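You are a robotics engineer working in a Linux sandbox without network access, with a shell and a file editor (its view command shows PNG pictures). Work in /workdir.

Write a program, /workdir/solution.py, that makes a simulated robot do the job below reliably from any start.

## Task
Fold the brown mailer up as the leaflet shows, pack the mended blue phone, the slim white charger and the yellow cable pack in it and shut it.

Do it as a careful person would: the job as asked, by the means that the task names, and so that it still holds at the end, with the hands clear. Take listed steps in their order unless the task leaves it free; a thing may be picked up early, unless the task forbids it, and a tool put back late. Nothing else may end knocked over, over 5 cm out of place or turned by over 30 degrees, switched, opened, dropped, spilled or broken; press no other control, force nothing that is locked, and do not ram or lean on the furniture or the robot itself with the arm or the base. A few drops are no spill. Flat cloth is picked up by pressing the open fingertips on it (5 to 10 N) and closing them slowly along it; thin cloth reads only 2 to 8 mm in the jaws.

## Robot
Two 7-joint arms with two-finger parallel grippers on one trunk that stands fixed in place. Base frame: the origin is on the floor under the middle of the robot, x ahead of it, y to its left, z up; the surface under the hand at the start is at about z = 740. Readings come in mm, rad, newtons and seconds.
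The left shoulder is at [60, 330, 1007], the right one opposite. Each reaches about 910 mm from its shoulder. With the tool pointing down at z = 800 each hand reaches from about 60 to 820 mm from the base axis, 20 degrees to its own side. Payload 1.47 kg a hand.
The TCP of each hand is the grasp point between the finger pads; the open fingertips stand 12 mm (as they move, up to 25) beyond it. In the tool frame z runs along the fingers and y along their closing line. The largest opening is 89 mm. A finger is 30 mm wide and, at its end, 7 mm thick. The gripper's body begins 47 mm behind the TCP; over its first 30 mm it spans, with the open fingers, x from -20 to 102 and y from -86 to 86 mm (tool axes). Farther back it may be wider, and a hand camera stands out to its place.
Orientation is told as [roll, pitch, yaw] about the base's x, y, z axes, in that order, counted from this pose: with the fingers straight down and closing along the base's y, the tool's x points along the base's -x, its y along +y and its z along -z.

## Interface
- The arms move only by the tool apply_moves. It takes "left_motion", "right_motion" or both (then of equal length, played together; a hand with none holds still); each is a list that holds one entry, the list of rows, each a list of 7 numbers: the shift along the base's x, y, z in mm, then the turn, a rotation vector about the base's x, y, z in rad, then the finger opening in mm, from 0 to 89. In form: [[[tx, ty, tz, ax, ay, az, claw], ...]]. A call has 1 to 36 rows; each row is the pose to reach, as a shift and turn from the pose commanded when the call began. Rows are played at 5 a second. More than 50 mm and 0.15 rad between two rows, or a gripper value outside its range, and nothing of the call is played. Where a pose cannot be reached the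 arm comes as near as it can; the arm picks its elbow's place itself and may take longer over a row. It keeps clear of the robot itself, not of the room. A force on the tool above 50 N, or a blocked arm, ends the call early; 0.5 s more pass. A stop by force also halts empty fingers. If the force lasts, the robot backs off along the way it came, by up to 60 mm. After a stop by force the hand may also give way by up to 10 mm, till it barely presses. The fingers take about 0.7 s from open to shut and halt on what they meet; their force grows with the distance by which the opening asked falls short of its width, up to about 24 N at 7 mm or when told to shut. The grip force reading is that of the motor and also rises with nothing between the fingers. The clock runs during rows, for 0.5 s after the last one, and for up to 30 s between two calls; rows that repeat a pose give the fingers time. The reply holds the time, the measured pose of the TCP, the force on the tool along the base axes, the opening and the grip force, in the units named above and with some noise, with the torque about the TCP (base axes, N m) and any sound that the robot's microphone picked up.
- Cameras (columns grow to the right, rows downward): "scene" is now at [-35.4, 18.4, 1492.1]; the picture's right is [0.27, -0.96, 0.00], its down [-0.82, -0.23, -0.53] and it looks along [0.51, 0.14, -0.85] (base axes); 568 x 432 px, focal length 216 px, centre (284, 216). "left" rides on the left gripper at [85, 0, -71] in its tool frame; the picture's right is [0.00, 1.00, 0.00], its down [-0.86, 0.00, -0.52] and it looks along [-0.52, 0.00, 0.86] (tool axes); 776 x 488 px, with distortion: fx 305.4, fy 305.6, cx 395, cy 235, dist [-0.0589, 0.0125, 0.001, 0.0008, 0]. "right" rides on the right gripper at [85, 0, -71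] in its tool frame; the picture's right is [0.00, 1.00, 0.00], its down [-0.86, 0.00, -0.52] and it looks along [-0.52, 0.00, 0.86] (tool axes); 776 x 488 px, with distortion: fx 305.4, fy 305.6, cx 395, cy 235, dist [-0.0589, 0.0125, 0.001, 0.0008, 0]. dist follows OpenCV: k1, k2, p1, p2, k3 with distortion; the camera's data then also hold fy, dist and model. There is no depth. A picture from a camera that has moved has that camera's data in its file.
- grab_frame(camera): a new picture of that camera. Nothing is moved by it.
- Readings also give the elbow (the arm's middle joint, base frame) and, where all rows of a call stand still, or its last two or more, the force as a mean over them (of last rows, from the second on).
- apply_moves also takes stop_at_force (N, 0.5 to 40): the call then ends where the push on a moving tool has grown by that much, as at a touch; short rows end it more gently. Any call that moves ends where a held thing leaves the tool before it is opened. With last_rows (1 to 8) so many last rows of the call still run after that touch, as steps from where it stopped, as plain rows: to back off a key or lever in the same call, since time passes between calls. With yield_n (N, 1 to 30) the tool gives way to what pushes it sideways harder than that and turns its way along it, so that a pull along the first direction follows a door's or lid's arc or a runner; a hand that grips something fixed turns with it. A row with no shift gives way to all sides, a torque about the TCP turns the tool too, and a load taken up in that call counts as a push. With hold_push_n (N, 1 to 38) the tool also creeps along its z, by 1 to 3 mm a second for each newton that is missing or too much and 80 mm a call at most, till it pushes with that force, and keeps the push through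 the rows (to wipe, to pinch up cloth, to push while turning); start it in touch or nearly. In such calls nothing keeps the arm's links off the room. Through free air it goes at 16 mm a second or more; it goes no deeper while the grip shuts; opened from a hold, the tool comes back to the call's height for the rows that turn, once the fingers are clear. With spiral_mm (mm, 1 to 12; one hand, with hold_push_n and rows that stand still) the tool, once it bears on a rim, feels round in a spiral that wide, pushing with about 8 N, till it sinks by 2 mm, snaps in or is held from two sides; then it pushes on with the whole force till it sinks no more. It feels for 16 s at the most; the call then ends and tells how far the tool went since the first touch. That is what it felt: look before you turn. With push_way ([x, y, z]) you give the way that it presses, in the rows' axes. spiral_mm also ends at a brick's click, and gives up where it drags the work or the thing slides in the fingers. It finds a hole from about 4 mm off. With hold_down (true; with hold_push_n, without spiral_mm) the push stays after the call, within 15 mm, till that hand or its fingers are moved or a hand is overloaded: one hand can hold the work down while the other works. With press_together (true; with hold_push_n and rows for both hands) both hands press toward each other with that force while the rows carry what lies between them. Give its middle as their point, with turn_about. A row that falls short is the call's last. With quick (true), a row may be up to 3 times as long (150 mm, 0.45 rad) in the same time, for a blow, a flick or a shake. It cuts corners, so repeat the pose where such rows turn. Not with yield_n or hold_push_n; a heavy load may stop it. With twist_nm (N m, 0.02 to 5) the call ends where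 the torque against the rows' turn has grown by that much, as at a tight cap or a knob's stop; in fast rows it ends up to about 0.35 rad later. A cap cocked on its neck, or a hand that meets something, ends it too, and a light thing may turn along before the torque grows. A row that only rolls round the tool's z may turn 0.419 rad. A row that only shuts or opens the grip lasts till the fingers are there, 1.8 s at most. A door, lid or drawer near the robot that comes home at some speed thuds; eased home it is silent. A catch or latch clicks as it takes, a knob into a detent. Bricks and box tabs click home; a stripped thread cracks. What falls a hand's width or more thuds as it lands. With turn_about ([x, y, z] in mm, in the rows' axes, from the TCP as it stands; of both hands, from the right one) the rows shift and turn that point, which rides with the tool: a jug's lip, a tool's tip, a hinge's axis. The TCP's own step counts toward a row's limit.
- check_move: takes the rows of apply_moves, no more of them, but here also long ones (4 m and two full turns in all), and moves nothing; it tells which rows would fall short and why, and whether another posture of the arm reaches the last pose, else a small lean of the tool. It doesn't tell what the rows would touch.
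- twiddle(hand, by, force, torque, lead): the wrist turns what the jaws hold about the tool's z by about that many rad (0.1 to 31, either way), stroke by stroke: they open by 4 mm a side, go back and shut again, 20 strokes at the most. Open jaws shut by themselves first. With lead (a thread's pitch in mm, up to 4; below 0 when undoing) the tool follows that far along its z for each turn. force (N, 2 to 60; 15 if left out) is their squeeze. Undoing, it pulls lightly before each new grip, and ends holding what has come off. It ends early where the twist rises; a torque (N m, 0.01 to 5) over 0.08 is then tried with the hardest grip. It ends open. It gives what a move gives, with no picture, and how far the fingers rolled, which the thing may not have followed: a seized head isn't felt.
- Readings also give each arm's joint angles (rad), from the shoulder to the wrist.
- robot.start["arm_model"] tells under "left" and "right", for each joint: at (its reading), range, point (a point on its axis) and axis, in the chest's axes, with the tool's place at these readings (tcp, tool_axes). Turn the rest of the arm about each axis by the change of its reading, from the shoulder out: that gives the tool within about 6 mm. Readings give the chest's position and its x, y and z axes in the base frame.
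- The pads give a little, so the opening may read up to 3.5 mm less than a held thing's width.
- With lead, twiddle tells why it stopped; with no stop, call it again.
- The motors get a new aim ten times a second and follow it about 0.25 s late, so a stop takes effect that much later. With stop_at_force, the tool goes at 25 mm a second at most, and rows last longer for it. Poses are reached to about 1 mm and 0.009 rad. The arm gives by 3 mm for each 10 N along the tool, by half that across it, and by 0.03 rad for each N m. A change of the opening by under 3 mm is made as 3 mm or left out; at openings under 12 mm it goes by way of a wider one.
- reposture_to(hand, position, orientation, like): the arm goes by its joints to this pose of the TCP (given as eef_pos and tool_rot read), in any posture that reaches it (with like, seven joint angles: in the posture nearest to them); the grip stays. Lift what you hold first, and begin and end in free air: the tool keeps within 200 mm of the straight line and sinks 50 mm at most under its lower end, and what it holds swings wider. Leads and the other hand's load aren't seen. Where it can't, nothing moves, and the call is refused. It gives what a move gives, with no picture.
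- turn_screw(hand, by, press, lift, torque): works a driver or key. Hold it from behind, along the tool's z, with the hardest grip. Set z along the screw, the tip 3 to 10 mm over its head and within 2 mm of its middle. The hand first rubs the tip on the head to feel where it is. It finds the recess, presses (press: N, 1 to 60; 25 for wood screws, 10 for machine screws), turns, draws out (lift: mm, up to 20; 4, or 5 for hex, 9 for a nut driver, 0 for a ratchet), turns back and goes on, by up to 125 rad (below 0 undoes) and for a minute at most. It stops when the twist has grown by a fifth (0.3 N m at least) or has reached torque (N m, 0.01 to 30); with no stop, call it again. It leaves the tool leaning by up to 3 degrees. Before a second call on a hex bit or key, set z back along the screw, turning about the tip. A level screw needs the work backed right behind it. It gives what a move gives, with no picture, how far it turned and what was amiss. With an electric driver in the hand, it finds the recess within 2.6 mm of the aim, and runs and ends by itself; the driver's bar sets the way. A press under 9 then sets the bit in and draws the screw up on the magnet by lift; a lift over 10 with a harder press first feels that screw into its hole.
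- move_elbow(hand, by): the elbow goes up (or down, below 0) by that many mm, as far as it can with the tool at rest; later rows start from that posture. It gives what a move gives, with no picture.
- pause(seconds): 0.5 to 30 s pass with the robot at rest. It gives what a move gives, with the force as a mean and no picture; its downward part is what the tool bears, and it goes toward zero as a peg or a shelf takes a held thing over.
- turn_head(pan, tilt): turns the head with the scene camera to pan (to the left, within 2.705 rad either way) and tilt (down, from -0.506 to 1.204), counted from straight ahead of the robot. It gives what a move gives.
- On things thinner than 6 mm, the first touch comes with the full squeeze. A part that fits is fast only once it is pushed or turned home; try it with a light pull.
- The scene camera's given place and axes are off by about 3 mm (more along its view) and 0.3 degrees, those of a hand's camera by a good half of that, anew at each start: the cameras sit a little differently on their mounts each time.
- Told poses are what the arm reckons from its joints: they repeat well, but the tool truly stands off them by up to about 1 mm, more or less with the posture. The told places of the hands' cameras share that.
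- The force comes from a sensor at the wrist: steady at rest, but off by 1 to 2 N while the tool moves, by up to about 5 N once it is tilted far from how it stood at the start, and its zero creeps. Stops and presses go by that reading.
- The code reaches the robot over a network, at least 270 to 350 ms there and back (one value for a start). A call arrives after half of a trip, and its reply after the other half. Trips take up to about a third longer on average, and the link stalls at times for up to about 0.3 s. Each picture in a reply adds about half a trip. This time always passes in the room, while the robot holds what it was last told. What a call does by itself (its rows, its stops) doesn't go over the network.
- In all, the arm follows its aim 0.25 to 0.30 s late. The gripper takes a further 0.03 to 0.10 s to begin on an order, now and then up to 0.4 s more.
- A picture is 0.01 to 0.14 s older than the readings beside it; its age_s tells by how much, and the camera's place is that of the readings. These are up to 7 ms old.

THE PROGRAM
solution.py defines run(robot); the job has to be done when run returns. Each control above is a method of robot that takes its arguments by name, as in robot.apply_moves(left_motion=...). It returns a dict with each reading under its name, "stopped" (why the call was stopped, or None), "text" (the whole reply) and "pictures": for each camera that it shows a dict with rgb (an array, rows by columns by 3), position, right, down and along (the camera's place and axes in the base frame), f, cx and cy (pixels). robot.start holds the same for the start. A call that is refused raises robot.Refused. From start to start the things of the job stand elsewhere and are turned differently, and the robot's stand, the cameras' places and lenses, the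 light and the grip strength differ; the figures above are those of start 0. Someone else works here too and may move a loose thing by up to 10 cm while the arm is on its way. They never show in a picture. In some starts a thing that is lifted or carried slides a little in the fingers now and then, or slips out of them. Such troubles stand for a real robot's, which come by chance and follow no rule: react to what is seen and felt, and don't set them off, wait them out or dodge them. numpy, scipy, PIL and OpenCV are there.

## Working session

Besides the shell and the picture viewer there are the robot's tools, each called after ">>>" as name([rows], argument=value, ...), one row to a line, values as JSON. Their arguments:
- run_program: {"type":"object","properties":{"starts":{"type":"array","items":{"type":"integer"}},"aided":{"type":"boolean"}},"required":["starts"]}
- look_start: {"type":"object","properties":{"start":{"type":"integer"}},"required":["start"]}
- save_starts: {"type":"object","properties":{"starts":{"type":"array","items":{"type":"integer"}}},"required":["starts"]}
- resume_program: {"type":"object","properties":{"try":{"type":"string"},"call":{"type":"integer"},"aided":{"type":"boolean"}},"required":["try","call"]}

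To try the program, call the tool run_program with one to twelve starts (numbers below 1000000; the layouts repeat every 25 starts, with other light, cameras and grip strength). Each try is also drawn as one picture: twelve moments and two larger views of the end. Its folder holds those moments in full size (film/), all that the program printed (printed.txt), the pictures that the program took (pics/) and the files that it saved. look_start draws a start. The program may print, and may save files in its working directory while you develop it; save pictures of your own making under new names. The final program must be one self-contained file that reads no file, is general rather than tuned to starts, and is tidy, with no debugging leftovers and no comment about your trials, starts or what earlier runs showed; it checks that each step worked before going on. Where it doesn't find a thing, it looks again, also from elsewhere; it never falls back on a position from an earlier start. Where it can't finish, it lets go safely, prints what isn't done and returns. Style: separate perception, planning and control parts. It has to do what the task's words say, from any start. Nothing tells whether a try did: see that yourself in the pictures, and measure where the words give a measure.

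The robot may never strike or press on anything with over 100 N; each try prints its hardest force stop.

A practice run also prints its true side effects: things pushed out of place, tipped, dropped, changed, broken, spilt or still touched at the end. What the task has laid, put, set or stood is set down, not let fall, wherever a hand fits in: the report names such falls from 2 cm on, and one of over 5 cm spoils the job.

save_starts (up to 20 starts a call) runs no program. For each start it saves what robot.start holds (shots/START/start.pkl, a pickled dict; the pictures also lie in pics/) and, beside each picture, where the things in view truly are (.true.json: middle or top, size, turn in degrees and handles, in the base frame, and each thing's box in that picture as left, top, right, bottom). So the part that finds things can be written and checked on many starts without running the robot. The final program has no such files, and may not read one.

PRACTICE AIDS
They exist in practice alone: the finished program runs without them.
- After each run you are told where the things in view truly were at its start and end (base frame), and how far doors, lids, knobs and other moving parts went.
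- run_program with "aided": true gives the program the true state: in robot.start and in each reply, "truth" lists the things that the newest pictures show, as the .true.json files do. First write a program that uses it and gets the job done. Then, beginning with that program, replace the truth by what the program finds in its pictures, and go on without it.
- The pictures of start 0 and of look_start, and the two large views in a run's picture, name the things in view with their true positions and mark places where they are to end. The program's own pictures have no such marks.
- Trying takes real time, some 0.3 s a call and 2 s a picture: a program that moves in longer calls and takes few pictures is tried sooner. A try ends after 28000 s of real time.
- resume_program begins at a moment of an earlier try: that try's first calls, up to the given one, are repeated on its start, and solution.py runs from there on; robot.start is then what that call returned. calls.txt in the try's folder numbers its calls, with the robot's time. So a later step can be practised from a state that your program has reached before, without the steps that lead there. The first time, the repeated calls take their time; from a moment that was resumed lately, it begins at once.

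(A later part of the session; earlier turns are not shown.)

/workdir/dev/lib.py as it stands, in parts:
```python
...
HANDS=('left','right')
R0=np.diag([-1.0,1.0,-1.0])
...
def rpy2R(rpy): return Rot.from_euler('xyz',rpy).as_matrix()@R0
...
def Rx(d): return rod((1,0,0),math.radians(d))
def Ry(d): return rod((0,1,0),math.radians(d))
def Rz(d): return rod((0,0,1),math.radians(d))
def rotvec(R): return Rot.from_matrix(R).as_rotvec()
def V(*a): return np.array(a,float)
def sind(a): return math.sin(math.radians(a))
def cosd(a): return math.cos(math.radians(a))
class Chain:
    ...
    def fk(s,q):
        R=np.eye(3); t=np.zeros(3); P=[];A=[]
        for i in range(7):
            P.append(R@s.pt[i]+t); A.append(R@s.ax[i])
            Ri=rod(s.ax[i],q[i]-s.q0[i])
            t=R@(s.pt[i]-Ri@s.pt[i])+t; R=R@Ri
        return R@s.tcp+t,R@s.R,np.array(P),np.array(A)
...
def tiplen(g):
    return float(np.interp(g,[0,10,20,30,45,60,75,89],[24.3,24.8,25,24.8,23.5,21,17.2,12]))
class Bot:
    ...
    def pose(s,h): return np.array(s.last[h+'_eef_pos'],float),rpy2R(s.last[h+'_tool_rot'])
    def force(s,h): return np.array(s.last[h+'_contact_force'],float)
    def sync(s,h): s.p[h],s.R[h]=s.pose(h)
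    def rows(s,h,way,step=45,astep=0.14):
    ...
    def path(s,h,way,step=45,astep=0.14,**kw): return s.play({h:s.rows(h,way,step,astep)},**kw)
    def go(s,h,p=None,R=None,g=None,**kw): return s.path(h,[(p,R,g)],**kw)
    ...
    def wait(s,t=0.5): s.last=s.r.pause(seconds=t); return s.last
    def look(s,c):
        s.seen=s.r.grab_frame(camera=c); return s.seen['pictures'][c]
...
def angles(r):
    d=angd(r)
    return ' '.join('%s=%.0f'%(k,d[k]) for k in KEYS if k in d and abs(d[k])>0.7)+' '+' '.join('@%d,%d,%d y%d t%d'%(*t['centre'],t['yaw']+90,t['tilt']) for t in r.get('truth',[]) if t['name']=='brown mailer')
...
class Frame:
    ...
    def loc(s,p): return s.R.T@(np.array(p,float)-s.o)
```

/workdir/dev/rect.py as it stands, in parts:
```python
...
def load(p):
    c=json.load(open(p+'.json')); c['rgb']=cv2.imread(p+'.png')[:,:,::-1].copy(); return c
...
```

```bash
cd /workdir; cat dev/lib.py > solution.py; cat >> solution.py <<'E'
def run(robot):
    b=Bot(robot); F=Frame(423.3,274.2,-17.5)
    P,H='left','right'
    def tcp(p,R,g=0): return F.p(p)-tiplen(g)*R[:,2]
    def rep(tag,h=P):
        p,R=b.pose(h); print(tag,'tip',F.loc(p+tiplen(b.g[h])*R[:,2]),'F',(F.R.T@b.force(h)),angles(b.last),(b.last['stopped'] or '')[:20])
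    RR=F.R@Rx(-10)@Rz(180)@R0; RR=F.R@Rz(270)@R0
    b.go('left',g=0); b.rep('left',tcp([-150,45,100],RR),RR)
    RL=F.R@Rx(25)@Rz(-20)@R0
    b.go(H,tcp([10,-50,100],RL),RL,0)
    b.go(H,tcp([10,-50,14],RL)); b.go(H,tcp([10,-50,-5],RL),stop_at_force=3,step=2)
    b.go(H,b.p[H]-V(0,0,5),step=2); rep('hold',H)
    b.go(P,tcp([-150,45,8],RR))
    b.go(P,tcp([-150,45,-5],RR),stop_at_force=2,step=1)
    w0=F.loc(b.p[P])[2]-tiplen(0)+0.4
    b.go(P,tcp([-140,45,w0],RR))
    for u in (-133,-130):
        b.go(P,tcp([u,45,w0],RR),step=3); rep(u)
    b.look('scene')
    def at(th,r=61.5): b.go(P,tcp([-61.5-r*cosd(th)-1.5*sind(th)-7,45,w0+min(55,63.5*sind(th))],RR),step=3); rep(th)
    for th in (4,10,20,30,45,60): at(th)
    b.go(P,b.p[P]+F.R@V(-30,0,0)); rep('free'); b.wait(5); rep('5s')
    for th in (70,90): at(th,65)
    b.go(P,b.p[P]+F.R@V(-30,0,0)); rep('free'); b.wait(5); rep('5s')
    for u in (-68,-58,-48,-40):
        b.go(P,tcp([u,45,w0+48],RR),step=5); b.wait(1); rep(u)
    b.look('scene')
    b.go(P,b.p[P]+F.R@V(-60,0,0)); rep('free')
    for t in (2,10,30,30):
        b.wait(t); rep('wait')
E
```

```text
(no output)
```

>>> run_program(starts=[0], aided=true)

```text
start 0: the program ran to its end; ended at 144 s after 38 calls; force stops 0; side effects: mailer is still touched; picture: runs/009_start0/film.png
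truly, at the start (base frame, mm): brown mailer middle [423.0, 274.0, 741.0], turned -108.0 degrees; mended blue phone middle [585.0, -119.0, 754.0], turned 172.0 degrees; brown mailer inside top [427.0, 273.0, 743.0], turned -108.0 degrees; slim white charger middle [491.0, -106.0, 754.0], turned 172.0 degrees; yellow cable pack middle [406.0, -95.0, 754.0], turned 82.0 degrees; small job board middle [486.0, -106.0, 759.0], turned 82.0 degrees; brown mailer back wall middle [513.0, 246.0, 741.0], turned to -0.0 degrees (shut 90.0, open 0.0); brown mailer lid middle [601.0, 218.0, 741.0], turned to -0.0 degrees (shut 90.0, open 0.0); brown mailer right back ear middle [474.0, 125.0, 741.0], turned to 0.0 degrees (shut 90.0, open 0.0); brown mailer left back ear middle [550.0, 368.0, 741.0], turned to 0.0 degrees (shut 90.0, open 0.0); brown mailer right outer wall middle [383.0, 144.0, 741.0], turned to 0.0 degrees (shut 90.0, open 0.0); brown mailer left outer wall middle [464.0, 404.0, 741.0], turned to 0.0 degrees (shut 90.0, open 0.0); brown mailer front wall middle [334.0, 302.0, 741.0], turned to 0.0 degrees (shut 90.0, open 0.0); brown mailer right inner wall middle [361.0, 77.0, 741.0], turned to 0.0 degrees (shut 90.0, open 0.0); brown mailer right lid wing middle [567.0, 107.0, 741.0], turned to 0.0 degrees (shut 90.0, open 0.0); brown mailer left lid wing middle [637.0, 329.0, 741.0], turned to 0.0 degrees (shut 90.0, open 0.0)
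truly, at the end (base frame, mm): brown mailer middle [426.0, 274.0, 741.0], turned -108.0 degrees; mended blue phone middle [585.0, -119.0, 754.0], turned 172.0 degrees; brown mailer inside top [430.0, 272.0, 743.0], turned -108.0 degrees; slim white charger middle [491.0, -106.0, 754.0], turned 172.0 degrees; yellow cable pack middle [406.0, -95.0, 754.0], turned 82.0 degrees; brown mailer right outer wall middle [384.0, 144.0, 741.0], turned to 0.0 degrees (shut 90.0, open 0.0); brown mailer front wall middle [337.0, 303.0, 742.0], turned to 0.5 degrees (shut 90.0, open 0.0); brown mailer back wall middle [515.0, 244.0, 741.0], turned to 0.0 degrees (shut 90.0, open 0.0); brown mailer left front ear middle [377.0, 424.0, 742.0], turned to -0.0 degrees (shut 90.0, open 0.0); brown mailer right back ear middle [475.0, 124.0, 741.0], turned to 0.0 degrees (shut 90.0, open 0.0); brown mailer right wall top middle [373.0, 110.0, 741.0], turned to -0.0 degrees (shut 90.0, open 0.0); brown mailer right front ear middle [298.0, 181.0, 742.0], turned to -0.0 degrees (shut 90.0, open 0.0); brown mailer right inner wall middle [362.0, 77.0, 741.0], turned to -0.0 degrees (shut 90.0, open 0.0); brown mailer left outer wall middle [468.0, 403.0, 741.0], turned to 0.0 degrees (shut 90.0, open 0.0); brown mailer left wall top middle [479.0, 437.0, 741.0], turned to -0.0 degrees (shut 90.0, open 0.0); brown mailer right lid wing middle [568.0, 105.0, 741.0], turned to 0.0 degrees (shut 90.0, open 0.0)
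truly, parts that move: brown mailer back wall turns from 90 (shut) to 0 (open) degrees: -0 at the start, -0 to -0 on the way, 0 at the end; brown mailer lid turns from 90 (shut) to 0 (open) degrees: -0 at the start, -0 to -0 on the way, -0 at the end; brown mailer right back ear turns from 90 (shut) to 0 (open) degrees: 0 at the start, 0 to 0 on the way, 0 at the end; brown mailer left back ear turns from 90 (shut) to 0 (open) degrees: 0 at the start, 0 to 0 on the way, 0 at the end; brown mailer right outer wall turns from 90 (shut) to 0 (open) degrees: 0 at the start, 0 to 0 on the way, 0 at the end; brown mailer left outer wall turns from 90 (shut) to 0 (open) degrees: 0 at the start, 0 to 0 on the way, 0 at the end; brown mailer front wall turns from 90 (shut) to 0 (open) degrees: 0 at the start, 0 to 0.6 on the way, 0.5 at the end; brown mailer right inner wall turns from 90 (shut) to 0 (open) degrees: 0 at the start, 0 to 0 on the way, -0 at the end
hold tip [ 11.9 -49.9   5.6] F [1.  0.4 6.3]  @423,274,741 y-18 t0 
-133 tip [-132.7   45.6    0. ] F [-0.8  0.1 -0.2]  @424,274,741 y-18 t0 
-130 tip [-130.2   45.7    0.2] F [-2.7  0.9  0.2]  @425,274,741 y-18 t0 
4 tip [-129.5   45.1    4.6] F [-0.4 -0.   0. ]  @426,273,741 y-18 t0 
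10 tip [-129.    45.8   11.7] F [-0.4  0.2 -0.4]  @426,273,741 y-18 t0 
20 tip [-125.9   45.    22.3] F [-0.4 -0.1  0. ]  @426,273,741 y-18 t0 
30 tip [-121.7   45.    32.3] F [-0.3  0.   0.1]  @426,273,741 y-18 t0 
45 tip [-111.9   45.6   45.4] F [-0.5 -0.4  0. ]  @426,273,741 y-18 t0 
60 tip [-99.6  45.9  55.5] F [-0.4 -0.2 -0.2]  @426,273,741 y-18 t0 
free tip [-129.7   45.    54.7] F [-0.1 -0.3  0. ]  @426,274,741 y-18 t0 
5s tip [-129.8   45.    54.8] F [-0.3 -0.2 -0.2]  @426,274,741 y-18 t0 
70 tip [-91.5  45.2  55.1] F [-0.3 -0.3 -0.1]  @426,274,741 y-18 t0 
90 tip [-69.5  44.9  55.2] F [-0.4 -0.2 -0.3]  @426,274,741 y-18 t0 
free tip [-99.4  45.4  54.9] F [-0.5 -0.2 -0.4]  @426,274,741 y-18 t0 
5s tip [-99.   45.4  55.2] F [-0.  -0.5 -0.2]  @426,274,741 y-18 t0 
-68 tip [-67.5  45.2  48.5] F [-0.4 -0.2 -0.3]  @426,274,741 y-18 t0 
-58 tip [-57.2  45.1  48.7] F [-0.3 -0.2 -0.2]  @426,274,741 y-18 t0 
-48 tip [-48.1  45.4  48.5] F [-0.1 -0.3 -0.3]  @426,274,741 y-18 t0 
-40 tip [-39.9  45.4  48.2] F [-0.3 -0.4 -0.1]  @426,274,741 y-18 t0 
free tip [-99.2  45.   47.7] F [-0.   0.1 -0.1]  @426,274,741 y-18 t0 
wait tip [-99.2  44.9  47.7] F [-0.2  0.2 -0.1]  @426,274,741 y-18 t0 
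wait tip [-99.2  44.9  47.7] F [-0.1 -0.  -0.1]  @426,274,741 y-18 t0 
wait tip [-99.2  44.9  47.7] F [-0.   0.1 -0.2]  @426,274,741 y-18 t0 
wait tip [-99.2  44.9  47.7] F [-0.3 -0.1 -0.1]  @426,274,741 y-18 t0
```

```bash
cd /workdir; cat dev/lib.py > solution.py; cat >> solution.py <<'E'
def run(robot):
    b=Bot(robot); F=Frame(423.3,274.2,-17.5)
    P='left'
    # tool y along +u : yaw 270 -> y = +u
    def pose(uA,wA,roll,g,v=45):
        R=F.R@Ry(roll)@Rz(270)@R0
        return F.p(uA,v,wA)-R@V(0,g/2+3.5,tiplen(g)),R,g
    def rep(tag,h=P):
        p,R=b.pose(h); g=b.last[h+'_finger_gap']
        print(tag,'A',F.loc(p+R@V(0,g/2+3.5,tiplen(g))),'B',F.loc(p+R@V(0,-g/2,tiplen(g))),'g',g,b.last[h+'_grasp_force'],'F',(F.R.T@b.force(h)),'T',100*F.R.T@V(*b.last[h+'_ft_torque']),angles(b.last),(b.last['stopped'] or '')[:20])
    b.rep(P,*pose(-37.5,100,-1,89)[:2]); b.look('scene')
    b.go(P,*pose(-37.5,10,-1,89)); rep('above')
    b.go(P,*pose(-37.5,0,-1,89),step=2); rep('press')
    b.path(P,[pose(-37.5,0,-1,g) for g in (86,83,80)]); rep('squeeze')
    for roll,g in ((2,80),(5,80),(10,80),(15,77),(20,77),(25,74),(30,74),(35,71),(40,71)):
        b.go(P,*pose(-37.5,0+3.5*sind(roll),roll,g),astep=0.04); rep(roll)
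    b.look('scene'); b.look('left')
    b.go(P,*pose(-37.5,3,40,85)); rep('open')
    b.go(P,b.p[P]-80*b.R[P][:,2]); rep('away')
    for t in (2,10,30):
        b.wait(t); rep('wait')
E
```

```text
(no output)
```

>>> run_program(starts=[0], aided=true)

```text
start 0: the program ran to its end; ended at 73 s after 21 calls; force stops 0; side effects: none; picture: runs/010_start0/film.png
truly, at the start (base frame, mm): brown mailer middle [423.0, 274.0, 741.0], turned -108.0 degrees; mended blue phone middle [585.0, -119.0, 754.0], turned 172.0 degrees; brown mailer inside top [427.0, 273.0, 743.0], turned -108.0 degrees; slim white charger middle [491.0, -106.0, 754.0], turned 172.0 degrees; yellow cable pack middle [406.0, -95.0, 754.0], turned 82.0 degrees; small job board middle [486.0, -106.0, 759.0], turned 82.0 degrees; brown mailer back wall middle [513.0, 246.0, 741.0], turned to -0.0 degrees (shut 90.0, open 0.0); brown mailer lid middle [601.0, 218.0, 741.0], turned to -0.0 degrees (shut 90.0, open 0.0); brown mailer right back ear middle [474.0, 125.0, 741.0], turned to 0.0 degrees (shut 90.0, open 0.0); brown mailer left back ear middle [550.0, 368.0, 741.0], turned to 0.0 degrees (shut 90.0, open 0.0); brown mailer right outer wall middle [383.0, 144.0, 741.0], turned to 0.0 degrees (shut 90.0, open 0.0); brown mailer left outer wall middle [464.0, 404.0, 741.0], turned to 0.0 degrees (shut 90.0, open 0.0); brown mailer front wall middle [334.0, 302.0, 741.0], turned to 0.0 degrees (shut 90.0, open 0.0); brown mailer right inner wall middle [361.0, 77.0, 741.0], turned to 0.0 degrees (shut 90.0, open 0.0); brown mailer right lid wing middle [567.0, 107.0, 741.0], turned to 0.0 degrees (shut 90.0, open 0.0); brown mailer left lid wing middle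 [637.0, 329.0, 741.0], turned to 0.0 degrees (shut 90.0, open 0.0)
truly, at the end (base frame, mm): brown mailer middle [432.0, 271.0, 742.0], turned -108.0 degrees; mended blue phone middle [585.0, -119.0, 754.0], turned 172.0 degrees; brown mailer inside top [435.0, 270.0, 743.0], turned -108.0 degrees; slim white charger middle [491.0, -106.0, 754.0], turned 172.0 degrees; yellow cable pack middle [406.0, -95.0, 754.0], turned 82.0 degrees; brown mailer front wall middle [342.0, 300.0, 742.0], turned to 0.3 degrees (shut 90.0, open 0.0); brown mailer left outer wall middle [474.0, 401.0, 742.0], turned to 0.0 degrees (shut 90.0, open 0.0); brown mailer left front ear middle [383.0, 421.0, 742.0], turned to 0.2 degrees (shut 90.0, open 0.0); brown mailer back wall middle [521.0, 242.0, 742.0], turned to -0.0 degrees (shut 90.0, open 0.0); brown mailer left wall top middle [485.0, 435.0, 742.0], turned to -0.0 degrees (shut 90.0, open 0.0); brown mailer left back ear middle [559.0, 364.0, 742.0], turned to 0.2 degrees (shut 90.0, open 0.0); brown mailer left inner wall middle [496.0, 468.0, 742.0], turned to -0.0 degrees (shut 90.0, open 0.0); brown mailer right outer wall middle [390.0, 142.0, 742.0], turned to 0.0 degrees (shut 90.0, open 0.0); brown mailer right front ear middle [304.0, 179.0, 742.0], turned to 0.3 degrees (shut 90.0, open 0.0); brown mailer right back ear middle [480.0, 121.0, 742.0], turned to 0.1 degrees (shut 90.0, open 0.0); brown mailer lid middle [609.0, 214.0, 742.0], turned to 0.0 degrees (shut 90.0, open 0.0)
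truly, parts that move: brown mailer back wall turns from 90 (shut) to 0 (open) degrees: -0 at the start, -0 to -0 on the way, -0 at the end; brown mailer lid turns from 90 (shut) to 0 (open) degrees: -0 at the start, -0 to -0 on the way, 0 at the end; brown mailer right back ear turns from 90 (shut) to 0 (open) degrees: 0 at the start, 0 to 0.1 on the way, 0.1 at the end; brown mailer left back ear turns from 90 (shut) to 0 (open) degrees: 0 at the start, 0 to 0.2 on the way, 0.2 at the end; brown mailer right outer wall turns from 90 (shut) to 0 (open) degrees: 0 at the start, 0 to 0.2 on the way, 0 at the end; brown mailer left outer wall turns from 90 (shut) to 0 (open) degrees: 0 at the start, 0 to 0 on the way, 0 at the end; brown mailer front wall turns from 90 (shut) to 0 (open) degrees: 0 at the start, 0 to 0.3 on the way, 0.3 at the end; brown mailer right inner wall turns from 90 (shut) to 0 (open) degrees: 0 at the start, 0 to 0 on the way, 0 at the end
above A [-37.8  45.3   9.7] B [-130.    45.4    8.2] g 88.7 0.0 F [-0.4 -0.1  0. ] T [ 1.2 -3.8  0. ]  @423,274,741 y-18 t0 
press A [-35.9  44.9   2.5] B [-128.5   45.2    0.2] g 89.2 0.7 F [-0.4 -1.   4.3] T [ -1.2 -12.9  -1. ]  @423,274,741 y-18 t0 
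squeeze A [-38.3  44.9   3.2] B [-120.7   45.2    0.9] g 78.9 0.1 F [-1.2  0.2  3.6] T [ 0.2 -4.1 -1. ]  @431,271,741 y-18 t0 
2 A [-36.7  45.    2.6] B [-120.3   45.1    1.8] g 80.1 0.1 F [-0.9  0.1  1.4] T [-0.5 -8.5 -1. ]  @431,271,741 y-18 t0 stopped in row 1 (le
5 A [-35.5  44.9   2. ] B [-119.1   45.2    8.7] g 80.4 2.1 F [-0.1 -1.5  3.5] T [  0.3 -20.9  -3. ]  @431,271,741 y-18 t0 
10 A [-35.8  45.2   2.1] B [-118.5   45.    16.4] g 80.4 0.6 F [-0.1 -0.3  3.1] T [ 11.1 -18.5  -2. ]  @431,271,741 y-18 t0 
15 A [-36.2  45.6   1.8] B [-115.    45.2   22.6] g 78.0 0.8 F [-0.3 -0.6  2.7] T [ -2.2 -16.4  -1. ]  @431,272,741 y-18 t0 
20 A [-36.2  45.    1.7] B [-112.3   44.9   29.5] g 77.5 0.5 F [-0.1 -0.6  2.1] T [  1.7 -12.    0. ]  @431,272,741 y-18 t0 
25 A [-36.4  45.    1.5] B [-107.7   45.    34.7] g 75.1 0.4 F [-0.3  0.4  2.3] T [ 11.1 -15.4   0. ]  @431,272,742 y-18 t0 
30 A [-36.5  45.2   1.5] B [-104.6   45.    40.6] g 75.1 0.0 F [-0.9 -0.3  1.9] T [  7.3 -16.6  -2. ]  @431,272,742 y-18 t0 
35 A [-37.1  44.6   2.1] B [-98.9  44.5  45.6] g 72.1 0.1 F [-1.7 -0.   1.4] T [  7.1 -12.4  -1. ]  @431,272,742 y-18 t0 
40 A [-36.7  45.2   2.7] B [-94.4  45.2  51.5] g 72.1 0.1 F [-0.8 -0.   1.6] T [  3.9 -12.4  -1. ]  @431,272,742 y-18 t0 
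open A [-36.   44.9   3.2] B [-104.4   44.8   60.5] g 85.7 0.8 F [ 0.2 -0.3  2.3] T [ 10.7 -23.9  -5. ]  @432,271,741 y-18 t0 
away A [13.9 44.7 63.5] B [-53.8  44.7 120.8] g 85.2 0.0 F [-1.2 -0.4 -0.2] T [  7.4 -13.4  -4. ]  @432,271,742 y-18 t0 
wait A [14.4 44.7 63.7] B [-53.3  44.8 121. ] g 85.2 0.1 F [-1.1 -0.8 -0.2] T [ 10.9 -11.2  -7. ]  @432,271,742 y-18 t0 
wait A [14.4 44.7 63.7] B [-53.3  44.8 121. ] g 85.2 0.0 F [-1.3 -0.6 -0.3] T [ 10.5 -13.5  -6. ]  @432,271,742 y-18 t0 
wait A [14.4 44.7 63.7] B [-53.3  44.8 121. ] g 85.2 0.1 F [-1.1 -0.6 -0.4] T [ 9.  -8.7 -6. ]  @432,271,742 y-18 t0
```

```bash
cd /workdir; cat dev/lib.py > solution.py; cat >> solution.py <<'E'
def run(robot):
    b=Bot(robot); F=Frame(423.3,274.2,-17.5)
    P,H='left','right'
    def tcp(p,R,g=0): return F.p(p)-tiplen(g)*R[:,2]
    def rep(tag,h=P):
        p,R=b.pose(h); print(tag,'tip',F.loc(p+tiplen(b.g[h])*R[:,2]),'F',(F.R.T@b.force(h)),angles(b.last),(b.last['stopped'] or '')[:20])
    RR=F.R@Rz(270)@R0
    b.go('left',g=0); b.rep('left',tcp([-20,200,100],RR),RR); b.look('scene')
    for g in (0,45,70,89):
        b.go(P,tcp([150,200,8],RR,g),RR,g)
        for w in (1,0,-1,-2,-4,-6):
            b.go(P,tcp([150,200,w],RR,g),step=3); rep((g,w))
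        b.go(P,tcp([150,200,8],RR,g))
    b.go(P,g=0); b.go(P,tcp([150,200,-4],RR),step=3)
    for d in (3,8,15):
        b.go(P,tcp([150-d,200,-4],RR),step=2); rep('table drag')
    b.go(P,tcp([150,200,40],RR)); b.go(P,tcp([0,60,40],RR)); b.go(P,tcp([0,60,8],RR)); b.go(P,tcp([0,60,-1],RR),step=3)
    for d in (3,8,0):
        b.go(P,tcp([-d,60,-1],RR),step=2); rep('card drag')
    b.go(P,tcp([0,140,40],RR))
    RL=F.R@Rx(10)@Rz(-20)@R0
    b.go(H,tcp([0,-50,100],RL),RL,0)
    b.go(H,tcp([0,-50,14],RL)); b.go(H,tcp([0,-50,-5],RL),step=2); rep('hold',H)
    b.go(P,tcp([0,140,8],RR));b.go(P,tcp([0,140,0],RR),step=3)
    for d in (3,8,15,25):
        b.go(P,tcp([0,140+d,0],RR),step=2); rep('finger drag'); rep('   H',H)
E
```

```text
(no output)
```

>>> run_program(starts=[0], aided=true)

```text
start 0: the program ran to its end; ended at 81 s after 57 calls; force stops 0; side effects: mailer is still touched; mailer left side is still touched; mailer left roll is still touched; mailer left inner is still touched; picture: runs/011_start0/film.png
truly, at the start (base frame, mm): brown mailer middle [423.0, 274.0, 741.0], turned -108.0 degrees; mended blue phone middle [585.0, -119.0, 754.0], turned 172.0 degrees; brown mailer inside top [427.0, 273.0, 743.0], turned -108.0 degrees; slim white charger middle [491.0, -106.0, 754.0], turned 172.0 degrees; yellow cable pack middle [406.0, -95.0, 754.0], turned 82.0 degrees; small job board middle [486.0, -106.0, 759.0], turned 82.0 degrees; brown mailer back wall middle [513.0, 246.0, 741.0], turned to -0.0 degrees (shut 90.0, open 0.0); brown mailer lid middle [601.0, 218.0, 741.0], turned to -0.0 degrees (shut 90.0, open 0.0); brown mailer right back ear middle [474.0, 125.0, 741.0], turned to 0.0 degrees (shut 90.0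, open 0.0); brown mailer left back ear middle [550.0, 368.0, 741.0], turned to 0.0 degrees (shut 90.0, open 0.0); brown mailer right outer wall middle [383.0, 144.0, 741.0], turned to 0.0 degrees (shut 90.0, open 0.0); brown mailer left outer wall middle [464.0, 404.0, 741.0], turned to 0.0 degrees (shut 90.0, open 0.0); brown mailer front wall middle [334.0, 302.0, 741.0], turned to 0.0 degrees (shut 90.0, open 0.0); brown mailer right inner wall middle [361.0, 77.0, 741.0], turned to 0.0 degrees (shut 90.0, open 0.0); brown mailer right lid wing middle [567.0, 107.0, 741.0], turned to 0.0 degrees (shut 90.0, open 0.0); brown mailer left lid wing middle [637.0, 329.0, 741.0], turned to 0.0 degrees (shut 90.0, open 0.0)
truly, at the end (base frame, mm): brown mailer middle [424.0, 276.0, 741.0], turned -107.0 degrees; mended blue phone middle [585.0, -119.0, 754.0], turned 172.0 degrees; brown mailer inside top [428.0, 274.0, 743.0], turned -107.0 degrees; slim white charger middle [491.0, -106.0, 754.0], turned 172.0 degrees; yellow cable pack middle [406.0, -95.0, 754.0], turned 82.0 degrees; brown mailer left wall top middle [476.0, 439.0, 741.0], turned to 0.1 degrees (shut 90.0, open 0.0); brown mailer left outer wall middle [465.0, 405.0, 741.0], turned to -0.0 degrees (shut 90.0, open 0.0); brown mailer left inner wall middle [486.0, 473.0, 742.0], turned to -0.0 degrees (shut 90.0, open 0.0); brown mailer right outer wall middle [383.0, 146.0, 741.0], turned to 0.0 degrees (shut 90.0, open 0.0); brown mailer left back ear middle [551.0, 369.0, 742.0], turned to 0.0 degrees (shut 90.0, open 0.0); brown mailer left front ear middle [374.0, 425.0, 742.0], turned to 0.0 degrees (shut 90.0, open 0.0); brown mailer front wall middle [335.0, 304.0, 742.0], turned to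 0.0 degrees (shut 90.0, open 0.0); brown mailer back wall middle [514.0, 247.0, 741.0], turned to 0.0 degrees (shut 90.0, open 0.0); brown mailer right wall top middle [372.0, 112.0, 742.0], turned to -0.0 degrees (shut 90.0, open 0.0); brown mailer right front ear middle [297.0, 182.0, 742.0], turned to 0.0 degrees (shut 90.0, open 0.0); brown mailer right back ear middle [474.0, 126.0, 742.0], turned to 0.0 degrees (shut 90.0, open 0.0)
truly, parts that move: brown mailer back wall turns from 90 (shut) to 0 (open) degrees: -0 at the start, -0 to -0 on the way, 0 at the end; brown mailer lid turns from 90 (shut) to 0 (open) degrees: -0 at the start, -0 to -0 on the way, -0 at the end; brown mailer right back ear turns from 90 (shut) to 0 (open) degrees: 0 at the start, 0 to 0 on the way, 0 at the end; brown mailer left back ear turns from 90 (shut) to 0 (open) degrees: 0 at the start, 0 to 0 on the way, 0 at the end; brown mailer right outer wall turns from 90 (shut) to 0 (open) degrees: 0 at the start, 0 to 0 on the way, 0 at the end; brown mailer left outer wall turns from 90 (shut) to 0 (open) degrees: 0 at the start, 0 to 0 on the way, -0 at the end; brown mailer front wall turns from 90 (shut) to 0 (open) degrees: 0 at the start, 0 to 0 on the way, 0 at the end; brown mailer right inner wall turns from 90 (shut) to 0 (open) degrees: 0 at the start, 0 to 0 on the way, 0 at the end
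4] F [-5.4 -2.6 11.4]  @423,274,741 y-18 t0 
(45, 1) tip [149.8 199.7   0.8] F [-0.4 -0.2  0.1]  @423,274,741 y-18 t0 
(45, 0) tip [150.  199.6  -0.1] F [-0.4 -0.1  0.2]  @423,274,741 y-18 t0 
(45, -1) tip [150.2 199.7  -0.3] F [-0.7 -0.2  1.7]  @423,274,741 y-18 t0 
(45, -2) tip [150.2 199.7  -0.3] F [-1.6 -0.6  4.2]  @423,274,741 y-18 t0 
(45, -4) tip [150.4 199.7  -0.4] F [-2.5 -1.5  7.4]  @423,274,741 y-18 t0 
(45, -6) tip [151.1 200.   -0.7] F [-1.  -1.9  8.5]  @423,274,741 y-18 t0 
(70, 1) tip [150.  200.1   0.9] F [-0.6  0.1  0.1]  @423,274,741 y-18 t0 
(70, 0) tip [150.1 200.1   0.1] F [-0.5 -0.3  0.3]  @423,274,741 y-18 t0 
(70, -1) tip [150.2 200.1  -0.2] F [-0.6 -0.1  1.4]  @423,274,741 y-18 t0 
(70, -2) tip [150.4 200.2  -0.3] F [-1.5 -0.9  4. ]  @423,274,741 y-18 t0 
(70, -4) tip [151.4 200.6   0.2] F [-3.4 -2.9 10.4]  @423,274,741 y-18 t0 
(70, -6) tip [151.3 200.6  -0.8] F [-1.8 -1.3  9.3]  @423,274,741 y-18 t0 
(89, 1) tip [149.9 199.8   0.9] F [-0.3  0.1 -0.1]  @423,274,741 y-18 t0 
(89, 0) tip [150.  199.8   0. ] F [-0.3 -0.3  0. ]  @423,274,741 y-18 t0 
(89, -1) tip [150.2 199.9  -0.1] F [-0.5 -0.5  1.7]  @423,274,741 y-18 t0 
(89, -2) tip [150.3 200.   -0.1] F [-1.5 -0.9  4.5]  @423,274,741 y-18 t0 
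(89, -4) tip [150.4 199.9  -0.2] F [-3.3 -2.   8.1]  @423,274,741 y-18 t0 
(89, -6) tip [150.5 199.9  -0.2] F [-4.9 -2.9 11.8]  @423,274,741 y-18 t0 
table drag tip [150.3 200.7  -0.1] F [2.  0.9 5.9]  @423,274,741 y-18 t0 
table drag tip [145.8 199.9  -0.1] F [3.3 0.1 4.8]  @423,274,741 y-18 t0 
table drag tip [138.8 199.2  -0.1] F [ 3.6 -0.2  5.3]  @423,274,741 y-18 t0 
card drag tip [ 0.  60.   2.8] F [ 2.2 -1.8  6.5]  @423,274,741 y-18 t0 
card drag tip [-4.4 60.3  2.7] F [ 2.7 -1.2  5.4]  @421,275,741 y-17 t0 
card drag tip [-1.  60.7  2.5] F [-5.7  0.4 11.2]  @423,275,741 y-17 t0 
hold tip [  0.2 -49.2   3.5] F [-0.8 -3.5 11.1]  @424,275,741 y-17 t0 
finger drag tip [  0.4 141.    2.9] F [-2.  -3.7  7.3]  @424,275,741 y-18 t0 
   H tip [  0.3 -49.    3.5] F [-0.7 -3.3 11.4]  @424,275,741 y-18 t0 
finger drag tip [  1.  145.8   2.8] F [-0.3 -4.   6.1]  @424,275,741 y-18 t0 
   H tip [  0.2 -48.9   3.5] F [-0.8 -3.  11. ]  @424,275,741 y-18 t0 
finger drag tip [  1.1 153.5   2.9] F [-0.4 -3.4  5.9]  @424,275,741 y-18 t0 
   H tip [  0.3 -48.9   3.5] F [-0.8 -3.2 11.1]  @424,275,741 y-18 t0 
finger drag tip [  1.1 162.8   2.7] F [-0.1 -4.2  6.6]  @424,276,741 y-17 t0 
   H tip [  0.3 -48.8   3.5] F [-0.5 -2.8 10.9]  @424,276,741 y-17 t0
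```

```bash
cd /workdir; head -12 $(ls -d runs/* | tail -1)/printed.txt
```

```text
(0, 1) tip [150.  199.9   0.8] F [0.  0.3 0. ]  @423,274,741 y-18 t0 
(0, 0) tip [149.8 199.7  -0.1] F [-0.4 -0.2 -0.1]  @423,274,741 y-18 t0 
(0, -1) tip [150.  199.9  -0.3] F [-0.5 -0.5  1.5]  @423,274,741 y-18 t0 
(0, -2) tip [150.  199.9  -0.3] F [-1.7 -0.4  3.8]  @423,274,741 y-18 t0 
(0, -4) tip [150.  199.9  -0.3] F [-3.5 -1.6  7.5]  @423,274,741 y-18 t0 
(0, -6) tip [150.  199.9  -0.4] F [-5.4 -2.6 11.4]  @423,274,741 y-18 t0 
(45, 1) tip [149.8 199.7   0.8] F [-0.4 -0.2  0.1]  @423,274,741 y-18 t0 
(45, 0) tip [150.  199.6  -0.1] F [-0.4 -0.1  0.2]  @423,274,741 y-18 t0 
(45, -1) tip [150.2 199.7  -0.3] F [-0.7 -0.2  1.7]  @423,274,741 y-18 t0 
(45, -2) tip [150.2 199.7  -0.3] F [-1.6 -0.6  4.2]  @423,274,741 y-18 t0 
(45, -4) tip [150.4 199.7  -0.4] F [-2.5 -1.5  7.4]  @423,274,741 y-18 t0 
(45, -6) tip [151.1 200.   -0.7] F [-1.  -1.9  8.5]  @423,274,741 y-18 t0 
```

```bash
cd /workdir; cat dev/lib.py > solution.py; cat >> solution.py <<'E'
def run(robot):
    b=Bot(robot); D=[]; rng=np.random.default_rng(0)
    for h,p0,R in (('left',(330,520),Rz(270)@R0),('left',(620,480),Rz(250)@R0),('left',(560,30),Rx(-25)@Rz(270)@R0),('right',(300,-20),Rz(-60)@R0),('right',(560,30),Rx(20)@Rz(-60)@R0),('right',(690,-90),Rz(-30)@R0)):
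        if h=='right' and p0[0]==300: b.rep('left',[400,400,1000],Rz(60)@R0)
        for g in (0,80):
            c=V(*p0,740)-tiplen(g)*R[:,2]
            if g==0: b.go(h,g=0); b.rep(h,c+V(0,0,120),R)
            elif abs(R[2,2])<0.99 or p0[0]==690: continue
            if g: R=Ry(6)@R
            b.go(h,c+V(0,0,15),R,g)
            for i in range(14):
                d=V(*rng.uniform(-3.5,3.5,2),rng.uniform(-7,-2)+(5 if g else 0)+(2 if abs(R[2,2])<0.95 else 0)) if i not in(0,13) else V(0,0,12)
                b.go(h,c+d,step=3); r=b.wait(0.5)
                D.append((h,b.p[h].copy(),b.R[h].copy(),g,{k:v for k,v in r.items() if k.startswith(h)}))
        b.go(h,c+V(0,0,150))
    pickle.dump(D,open('comp.pkl','wb'))
E
```

```text
(no output)
```

>>> run_program(starts=[0])

```text
start 0: the program ran to its end; ended at 393 s after 280 calls; force stops 0; side effects: none; picture: runs/012_start0/film.png
truly, at the start (base frame, mm): brown mailer middle [423.0, 274.0, 741.0], turned -108.0 degrees; mended blue phone middle [585.0, -119.0, 754.0], turned 172.0 degrees; brown mailer inside top [427.0, 273.0, 743.0], turned -108.0 degrees; slim white charger middle [491.0, -106.0, 754.0], turned 172.0 degrees; yellow cable pack middle [406.0, -95.0, 754.0], turned 82.0 degrees; small job board middle [486.0, -106.0, 759.0], turned 82.0 degrees; brown mailer back wall middle [513.0, 246.0, 741.0], turned to -0.0 degrees (shut 90.0, open 0.0); brown mailer lid middle [601.0, 218.0, 741.0], turned to -0.0 degrees (shut 90.0, open 0.0); brown mailer right back ear middle [474.0, 125.0, 741.0], turned to 0.0 degrees (shut 90.0, open 0.0); brown mailer left back ear middle [550.0, 368.0, 741.0], turned to 0.0 degrees (shut 90.0, open 0.0); brown mailer right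 outer wall middle [383.0, 144.0, 741.0], turned to 0.0 degrees (shut 90.0, open 0.0); brown mailer left outer wall middle [464.0, 404.0, 741.0], turned to 0.0 degrees (shut 90.0, open 0.0); brown mailer front wall middle [334.0, 302.0, 741.0], turned to 0.0 degrees (shut 90.0, open 0.0); brown mailer right inner wall middle [361.0, 77.0, 741.0], turned to 0.0 degrees (shut 90.0, open 0.0); brown mailer right lid wing middle [567.0, 107.0, 741.0], turned to 0.0 degrees (shut 90.0, open 0.0); brown mailer left lid wing middle [637.0, 329.0, 741.0], turned to 0.0 degrees (shut 90.0, open 0.0)
truly, at the end (base frame, mm): brown mailer middle [423.0, 274.0, 741.0], turned -108.0 degrees; mended blue phone middle [585.0, -119.0, 754.0], turned 172.0 degrees; brown mailer inside top [427.0, 273.0, 743.0], turned -108.0 degrees; slim white charger middle [491.0, -106.0, 754.0], turned 172.0 degrees; yellow cable pack middle [406.0, -95.0, 754.0], turned 82.0 degrees; brown mailer left front ear middle [373.0, 424.0, 741.0], turned to -0.0 degrees (shut 90.0, open 0.0); brown mailer left outer wall middle [464.0, 404.0, 741.0], turned to 0.0 degrees (shut 90.0, open 0.0); small job board middle [486.0, -106.0, 759.0], turned 82.0 degrees; brown mailer left wall top middle [475.0, 438.0, 741.0], turned to 0.0 degrees (shut 90.0, open 0.0); brown mailer left inner wall middle [486.0, 472.0, 741.0], turned to 0.0 degrees (shut 90.0, open 0.0); brown mailer right lid wing middle [567.0, 107.0, 741.0], turned to 0.0 degrees (shut 90.0, open 0.0); brown mailer front wall middle [334.0, 302.0, 741.0], turned to 0.0 degrees (shut 90.0, open 0.0); brown mailer left back ear middle [550.0, 368.0, 741.0], turned to 0.0 degrees (shut 90.0, open 0.0); brown mailer back wall middle [513.0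, 246.0, 741.0], turned to -0.0 degrees (shut 90.0, open 0.0); brown mailer tuck flap middle [686.0, 191.0, 741.0], turned to -0.0 degrees (shut 90.0, open 0.0); brown mailer right back ear middle [474.0, 125.0, 741.0], turned to 0.0 degrees (shut 90.0, open 0.0)
truly, parts that move: brown mailer back wall turns from 90 (shut) to 0 (open) degrees: -0 at the start, -0 to -0 on the way, -0 at the end; brown mailer lid turns from 90 (shut) to 0 (open) degrees: -0 at the start, -0 to -0 on the way, -0 at the end; brown mailer right back ear turns from 90 (shut) to 0 (open) degrees: 0 at the start, 0 to 0 on the way, 0 at the end; brown mailer left back ear turns from 90 (shut) to 0 (open) degrees: 0 at the start, 0 to 0 on the way, 0 at the end; brown mailer right outer wall turns from 90 (shut) to 0 (open) degrees: 0 at the start, 0 to 0 on the way, 0 at the end; brown mailer left outer wall turns from 90 (shut) to 0 (open) degrees: 0 at the start, 0 to 0 on the way, 0 at the end; brown mailer front wall turns from 90 (shut) to 0 (open) degrees: 0 at the start, 0 to 0 on the way, 0 at the end; brown mailer right inner wall turns from 90 (shut) to 0 (open) degrees: 0 at the start, 0 to 0 on the way, 0 at the end
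```

```bash
cd /workdir; cat > /tmp/fit.py <<'E'
import sys,pickle,glob; sys.path.insert(0,'/workdir/dev')
from lib import *
from scipy.optimize import nnls
D=pickle.load(open(sorted(glob.glob('/workdir/runs/*/comp.pkl'))[-1],'rb'))
st=pickle.load(open('/workdir/shots/0/start.pkl','rb')); ch={h:Chain(st,h) for h in HANDS}
A=[];y=[];z=None
for i,(h,p,R,g,r) in enumerate(D):
    w=np.r_[r[h+'_contact_force'],1000*np.array(r[h+'_ft_torque'])]
    dx=np.r_[np.array(r[h+'_eef_pos'])-p,rotvec(rpy2R(r[h+'_tool_rot'])@R.T)]
    if i%14==0: z=w.copy(); continue
    w=w-z
    pp,RR,P,Ax=ch[h].fk(r[h+'_joint angles']); J=np.r_[np.cross(Ax,pp-P).T,Ax.T]
    cols=[J[:,k]*(J[:,k]@w)*1e-6 for k in range(7)]
    zt=RR[:,2]; cols+=[np.r_[zt*(zt@w[:3]),0,0,0],np.r_[w[:3]-zt*(zt@w[:3]),0,0,0],np.r_[0,0,0,w[3:]*1e-3]]
    W=V(1,1,1,200,200,200)
    A.append(np.array(cols).T*W[:,None]); y.append(dx*W)
    if i%14==3: print(h,g,w[:3],dx[:3],dx[3:]*1000)
A=np.vstack(A);y=np.concatenate(y); c,_=nnls(A,y); np.set_printoptions(precision=3); print(c); print((A@c-y).reshape(-1,6).std(0),y.reshape(-1,6).std(0))
c,_=nnls(A[:,:7],y); print(c,(A[:,:7]@c-y).reshape(-1,6).std(0))
E
python3 /tmp/fit.py
```

```text
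left 0 [-7.2 -0.7 12.5] [-1.9  0.1  4.2] [-0.   5.   1.8]
left 80 [1.  2.8 4.3] [1.8 2.6 2.6] [  2.1 -15.7   8.8]
left 0 [-3.9  1.1  6. ] [-0.9  2.1  3. ] [-0.7 -1.9  2.9]
left 80 [-1.  -0.1  1.9] [0.2 0.3 0.6] [ 1.8 -3.2  3.2]
left 0 [ 0.1  2.9 14.2] [ 5.4  1.2 10.6] [ -0.7 -12.7   2.7]
right 0 [ 1.9 -6.3  9.8] [ 1.9 -1.4  4.3] [-0.2 -3.6  0.2]
right 80 [1.5 1.7 3.1] [1.7 1.7 2.1] [ 4.1 -7.7  4.1]
right 0 [-3.8 -3.8 10. ] [ 1.5 -0.3  6.1] [-6.6 -4.  -3.1]
right 0 [-4.2 -4.4  9.1] [ 0.7 -1.9  6.3] [-2.7 -0.7  0.6]
[0.678 0.925 1.186 1.139 0.4   1.379 5.108 0.284 0.196 0.027]
[0.45  0.519 0.397 0.38  0.507 0.313] [1.609 1.487 2.65  0.576 1.077 0.618]
[ 1.214  2.076  1.159  0.     4.195  6.492 36.049] [0.624 0.815 1.14  0.667 0.815 0.332]
```

```bash
cd /workdir; python3 - <<'E'
s=open('dev/lib.py').read()
s=s.replace("    def sync(s,h)","""    def loaded(s,h,p,R,F,at):
        pp,RR,P,A=s.chain[h].fk(s.last[h+'_joint angles'])
        J=np.r_[np.cross(A,p-P).T,A.T]; F=np.array(F,float); w=np.r_[F,np.cross(at-p,F)]
        d=J@(V(0.7,0.9,1.15,1.1,1.0,1.35,2)*1e-6*(J.T@w)); z=R[:,2]
        d[:3]+=0.18*F+0.11*z*(z@F); d[3:]+=0.027e-3*w[3:]
        return p-d[:3],Rot.from_rotvec(-d[3:]).as_matrix()@R
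    def sync(s,h)""")
open('dev/lib.py','w').write(s)
E
cat dev/lib.py > solution.py; cat >> solution.py <<'E'
def run(robot):
    b=Bot(robot); F=Frame(423.3,274.2,-17.5)
    P='left'
    def pose(uA,wA,roll,g,N=0,v=45):
        R=F.R@Ry(roll)@Rz(270)@R0
        A=F.p(uA,v,wA+3.5*sind(abs(roll))); p=A-R@V(0,g/2+3.5,tiplen(g))
        return (*b.loaded(P,p,R,V(0,0,N),A),g)
    def rep(tag,h=P):
        p,R=b.pose(h); g=b.last[h+'_finger_gap']
        print(tag,'A',F.loc(p+R@V(0,g/2+3.5,tiplen(g))),'B',F.loc(p+R@V(0,-g/2,tiplen(g))),'g',g,b.last[h+'_grasp_force'],'F',(F.R.T@b.force(h)),'T',100*F.R.T@V(*b.last[h+'_ft_torque']),angles(b.last),(b.last['stopped'] or '')[:20])
    b.rep(P,*pose(-37,100,-1.6,89)[:2]); b.look('scene')
    b.go(P,*pose(-37,8,-1.6,89)); rep('above')
    b.path(P,[pose(-37,3,-1.6,89),pose(-37,3,-1.6,89,12)],step=2); rep('press')
    def st(th,g,N=12):
        E=V(-61.5-64*cosd(th),0,1.5+64*sind(th)); hB=E[2]-1.2-0.04*th
        roll=math.degrees(math.asin((hB-3)/(g+3.5)))
        return pose(E[0]+(g+3.5)*cosd(roll),3,roll,g,N)
    b.path(P,[st(0,85)]*2); rep('squeeze')
    for th,g in ((4,82),(10,79),(20,76),(30,73),(40,70),(50,66),(60,62)):
        b.go(P,*st(th,g),astep=0.04); rep(th)
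    b.look('scene'); b.look('left')
    b.go(P,b.p[P]+V(0,0,9),g=85); rep('open')
    b.go(P,b.p[P]-80*b.R[P][:,2]); rep('away')
    for t in (2,10,30):
        b.wait(t); rep('wait')
E
```

```text
(no output)
```

>>> run_program(starts=[0], aided=true)

```text
start 0: the program ran to its end; ended at 72 s after 19 calls; force stops 0; side effects: none; picture: runs/013_start0/film.png
truly, at the start (base frame, mm): brown mailer middle [423.0, 274.0, 741.0], turned -108.0 degrees; mended blue phone middle [585.0, -119.0, 754.0], turned 172.0 degrees; brown mailer inside top [427.0, 273.0, 743.0], turned -108.0 degrees; slim white charger middle [491.0, -106.0, 754.0], turned 172.0 degrees; yellow cable pack middle [406.0, -95.0, 754.0], turned 82.0 degrees; small job board middle [486.0, -106.0, 759.0], turned 82.0 degrees; brown mailer back wall middle [513.0, 246.0, 741.0], turned to -0.0 degrees (shut 90.0, open 0.0); brown mailer lid middle [601.0, 218.0, 741.0], turned to -0.0 degrees (shut 90.0, open 0.0); brown mailer right back ear middle [474.0, 125.0, 741.0], turned to 0.0 degrees (shut 90.0, open 0.0); brown mailer left back ear middle [550.0, 368.0, 741.0], turned to 0.0 degrees (shut 90.0, open 0.0); brown mailer right outer wall middle [383.0, 144.0, 741.0], turned to 0.0 degrees (shut 90.0, open 0.0); brown mailer left outer wall middle [464.0, 404.0, 741.0], turned to 0.0 degrees (shut 90.0, open 0.0); brown mailer front wall middle [334.0, 302.0, 741.0], turned to 0.0 degrees (shut 90.0, open 0.0); brown mailer right inner wall middle [361.0, 77.0, 741.0], turned to 0.0 degrees (shut 90.0, open 0.0); brown mailer right lid wing middle [567.0, 107.0, 741.0], turned to 0.0 degrees (shut 90.0, open 0.0); brown mailer left lid wing middle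 [637.0, 329.0, 741.0], turned to 0.0 degrees (shut 90.0, open 0.0)
truly, at the end (base frame, mm): brown mailer middle [420.0, 275.0, 741.0], turned -107.0 degrees; mended blue phone middle [585.0, -119.0, 754.0], turned 172.0 degrees; brown mailer inside top [423.0, 274.0, 743.0], turned -107.0 degrees; slim white charger middle [491.0, -106.0, 754.0], turned 172.0 degrees; yellow cable pack middle [406.0, -95.0, 754.0], turned 82.0 degrees; brown mailer left outer wall middle [460.0, 405.0, 742.0], turned to 0.0 degrees (shut 90.0, open 0.0); brown mailer back wall middle [510.0, 248.0, 741.0], turned to -0.0 degrees (shut 90.0, open 0.0); brown mailer front wall middle [330.0, 303.0, 742.0], turned to 0.1 degrees (shut 90.0, open 0.0); brown mailer left back ear middle [546.0, 370.0, 742.0], turned to 0.0 degrees (shut 90.0, open 0.0); brown mailer left wall top middle [470.0, 440.0, 742.0], turned to -0.0 degrees (shut 90.0, open 0.0); brown mailer left front ear middle [369.0, 425.0, 742.0], turned to 0.0 degrees (shut 90.0, open 0.0); brown mailer left inner wall middle [481.0, 473.0, 742.0], turned to -0.0 degrees (shut 90.0, open 0.0); brown mailer right outer wall middle [379.0, 146.0, 742.0], turned to 0.0 degrees (shut 90.0, open 0.0); brown mailer lid middle [598.0, 220.0, 742.0], turned to 0.0 degrees (shut 90.0, open 0.0); brown mailer right back ear middle [470.0, 126.0, 742.0], turned to 0.0 degrees (shut 90.0, open 0.0); brown mailer left lid wing middle [633.0, 331.0, 742.0], turned to 0.0 degrees (shut 90.0, open 0.0)
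truly, parts that move: brown mailer back wall turns from 90 (shut) to 0 (open) degrees: -0 at the start, -0 to -0 on the way, -0 at the end; brown mailer lid turns from 90 (shut) to 0 (open) degrees: -0 at the start, -0 to -0 on the way, 0 at the end; brown mailer right back ear turns from 90 (shut) to 0 (open) degrees: 0 at the start, 0 to 0 on the way, 0 at the end; brown mailer left back ear turns from 90 (shut) to 0 (open) degrees: 0 at the start, 0 to 0 on the way, 0 at the end; brown mailer right outer wall turns from 90 (shut) to 0 (open) degrees: 0 at the start, 0 to 0 on the way, 0 at the end; brown mailer left outer wall turns from 90 (shut) to 0 (open) degrees: 0 at the start, 0 to 0 on the way, 0 at the end; brown mailer front wall turns from 90 (shut) to 0 (open) degrees: 0 at the start, 0 to 3.7 on the way, 0.1 at the end; brown mailer right inner wall turns from 90 (shut) to 0 (open) degrees: 0 at the start, 0 to 0 on the way, 0 at the end
above A [-37.1  44.8   7.6] B [-129.3   45.     5.1] g 88.7 0.1 F [ 0.3 -0.6  0.3] T [7.7 5.6 0. ]  @423,274,741 y-18 t0 
press A [-35.8  45.    2.3] B [-128.4   45.     0.2] g 89.2 0.8 F [2.  0.5 8.9] T [ -1.7 -24.6  -2. ]  @423,274,741 y-18 t0 
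squeeze A [-36.1  45.1   2.4] B [-126.5   45.1    0.4] g 86.9 5.9 F [ 0.5  0.6 10.3] T [  6.9 -25.1   4. ]  @423,274,741 y-18 t0 
4 A [-38.4  45.1   2.8] B [-126.2   44.9    4.5] g 84.3 8.1 F [0.8 0.6 8.7] T [  6.8 -48.2   2. ] fw=4 @423,274,741 y-18 t0 
10 A [-42.4  45.    2.7] B [-123.8   44.8   11. ] g 78.4 0.6 F [-0.6 -0.2  1.9] T [  2.4 -10.8  -1. ]  @423,274,741 y-17 t0 stopped in row 2 (le
20 A [-42.7  44.8   1.8] B [-121.5   44.5   20.7] g 77.5 3.4 F [2.9 0.6 7.3] T [  3.4 -40.9   4. ]  @423,274,741 y-17 t0 
30 A [-47.5  44.6  -0.3] B [-119.2   44.3   29.1] g 74.0 1.2 F [1.4 0.5 3.7] T [  5.4 -17.2   1. ]  @419,275,741 y-17 t0 
40 A [-49.8  44.3  -0.5] B [-113.9   44.3   37.9] g 71.2 0.0 F [-0.9  0.8  1.5] T [ 10.6 -10.3   0. ]  @419,276,742 y-17 t0 
50 A [-51.6  44.4   0.9] B [-104.7   44.2   45.7] g 66.0 0.1 F [-0.7 -0.1  2.8] T [  8.9 -18.2  -4. ]  @418,276,741 y-17 t0 
60 A [-53.8  44.3   1.8] B [-94.9  44.2  51.8] g 61.2 0.0 F [-0.5 -0.2  2.6] T [ 11.1 -18.5  -6. ]  @417,276,742 y-17 t0 
open A [-41.6  44.4   5.7] B [-97.6  44.3  74. ] g 84.8 0.0 F [-1.9 -0.6  1.1] T [ 8.1 -9.  -8. ]  @420,275,741 y-17 t0 
away A [20.  44.7 55.8] B [-36.2  44.9 124.5] g 85.2 0.1 F [-1.6 -0.4 -0.7] T [ 6.2 -6.4 -4. ]  @420,275,741 y-17 t0 
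wait A [20.4 44.7 56.2] B [-35.7  44.8 124.9] g 85.2 0.0 F [-1.4 -0.8 -0.4] T [ 10.6 -10.3 -10. ]  @420,275,741 y-17 t0 
wait A [20.5 44.7 56.2] B [-35.6  44.8 124.9] g 85.2 0.1 F [-1.  -0.4 -0.6] T [ 7.5 -3.9 -6. ]  @420,275,741 y-17 t0 
wait A [20.5 44.7 56.2] B [-35.6  44.8 124.9] g 85.2 0.1 F [-1.2 -0.8 -0.6] T [ 11.3  -5.9 -10. ]  @420,275,741 y-17 t0
```

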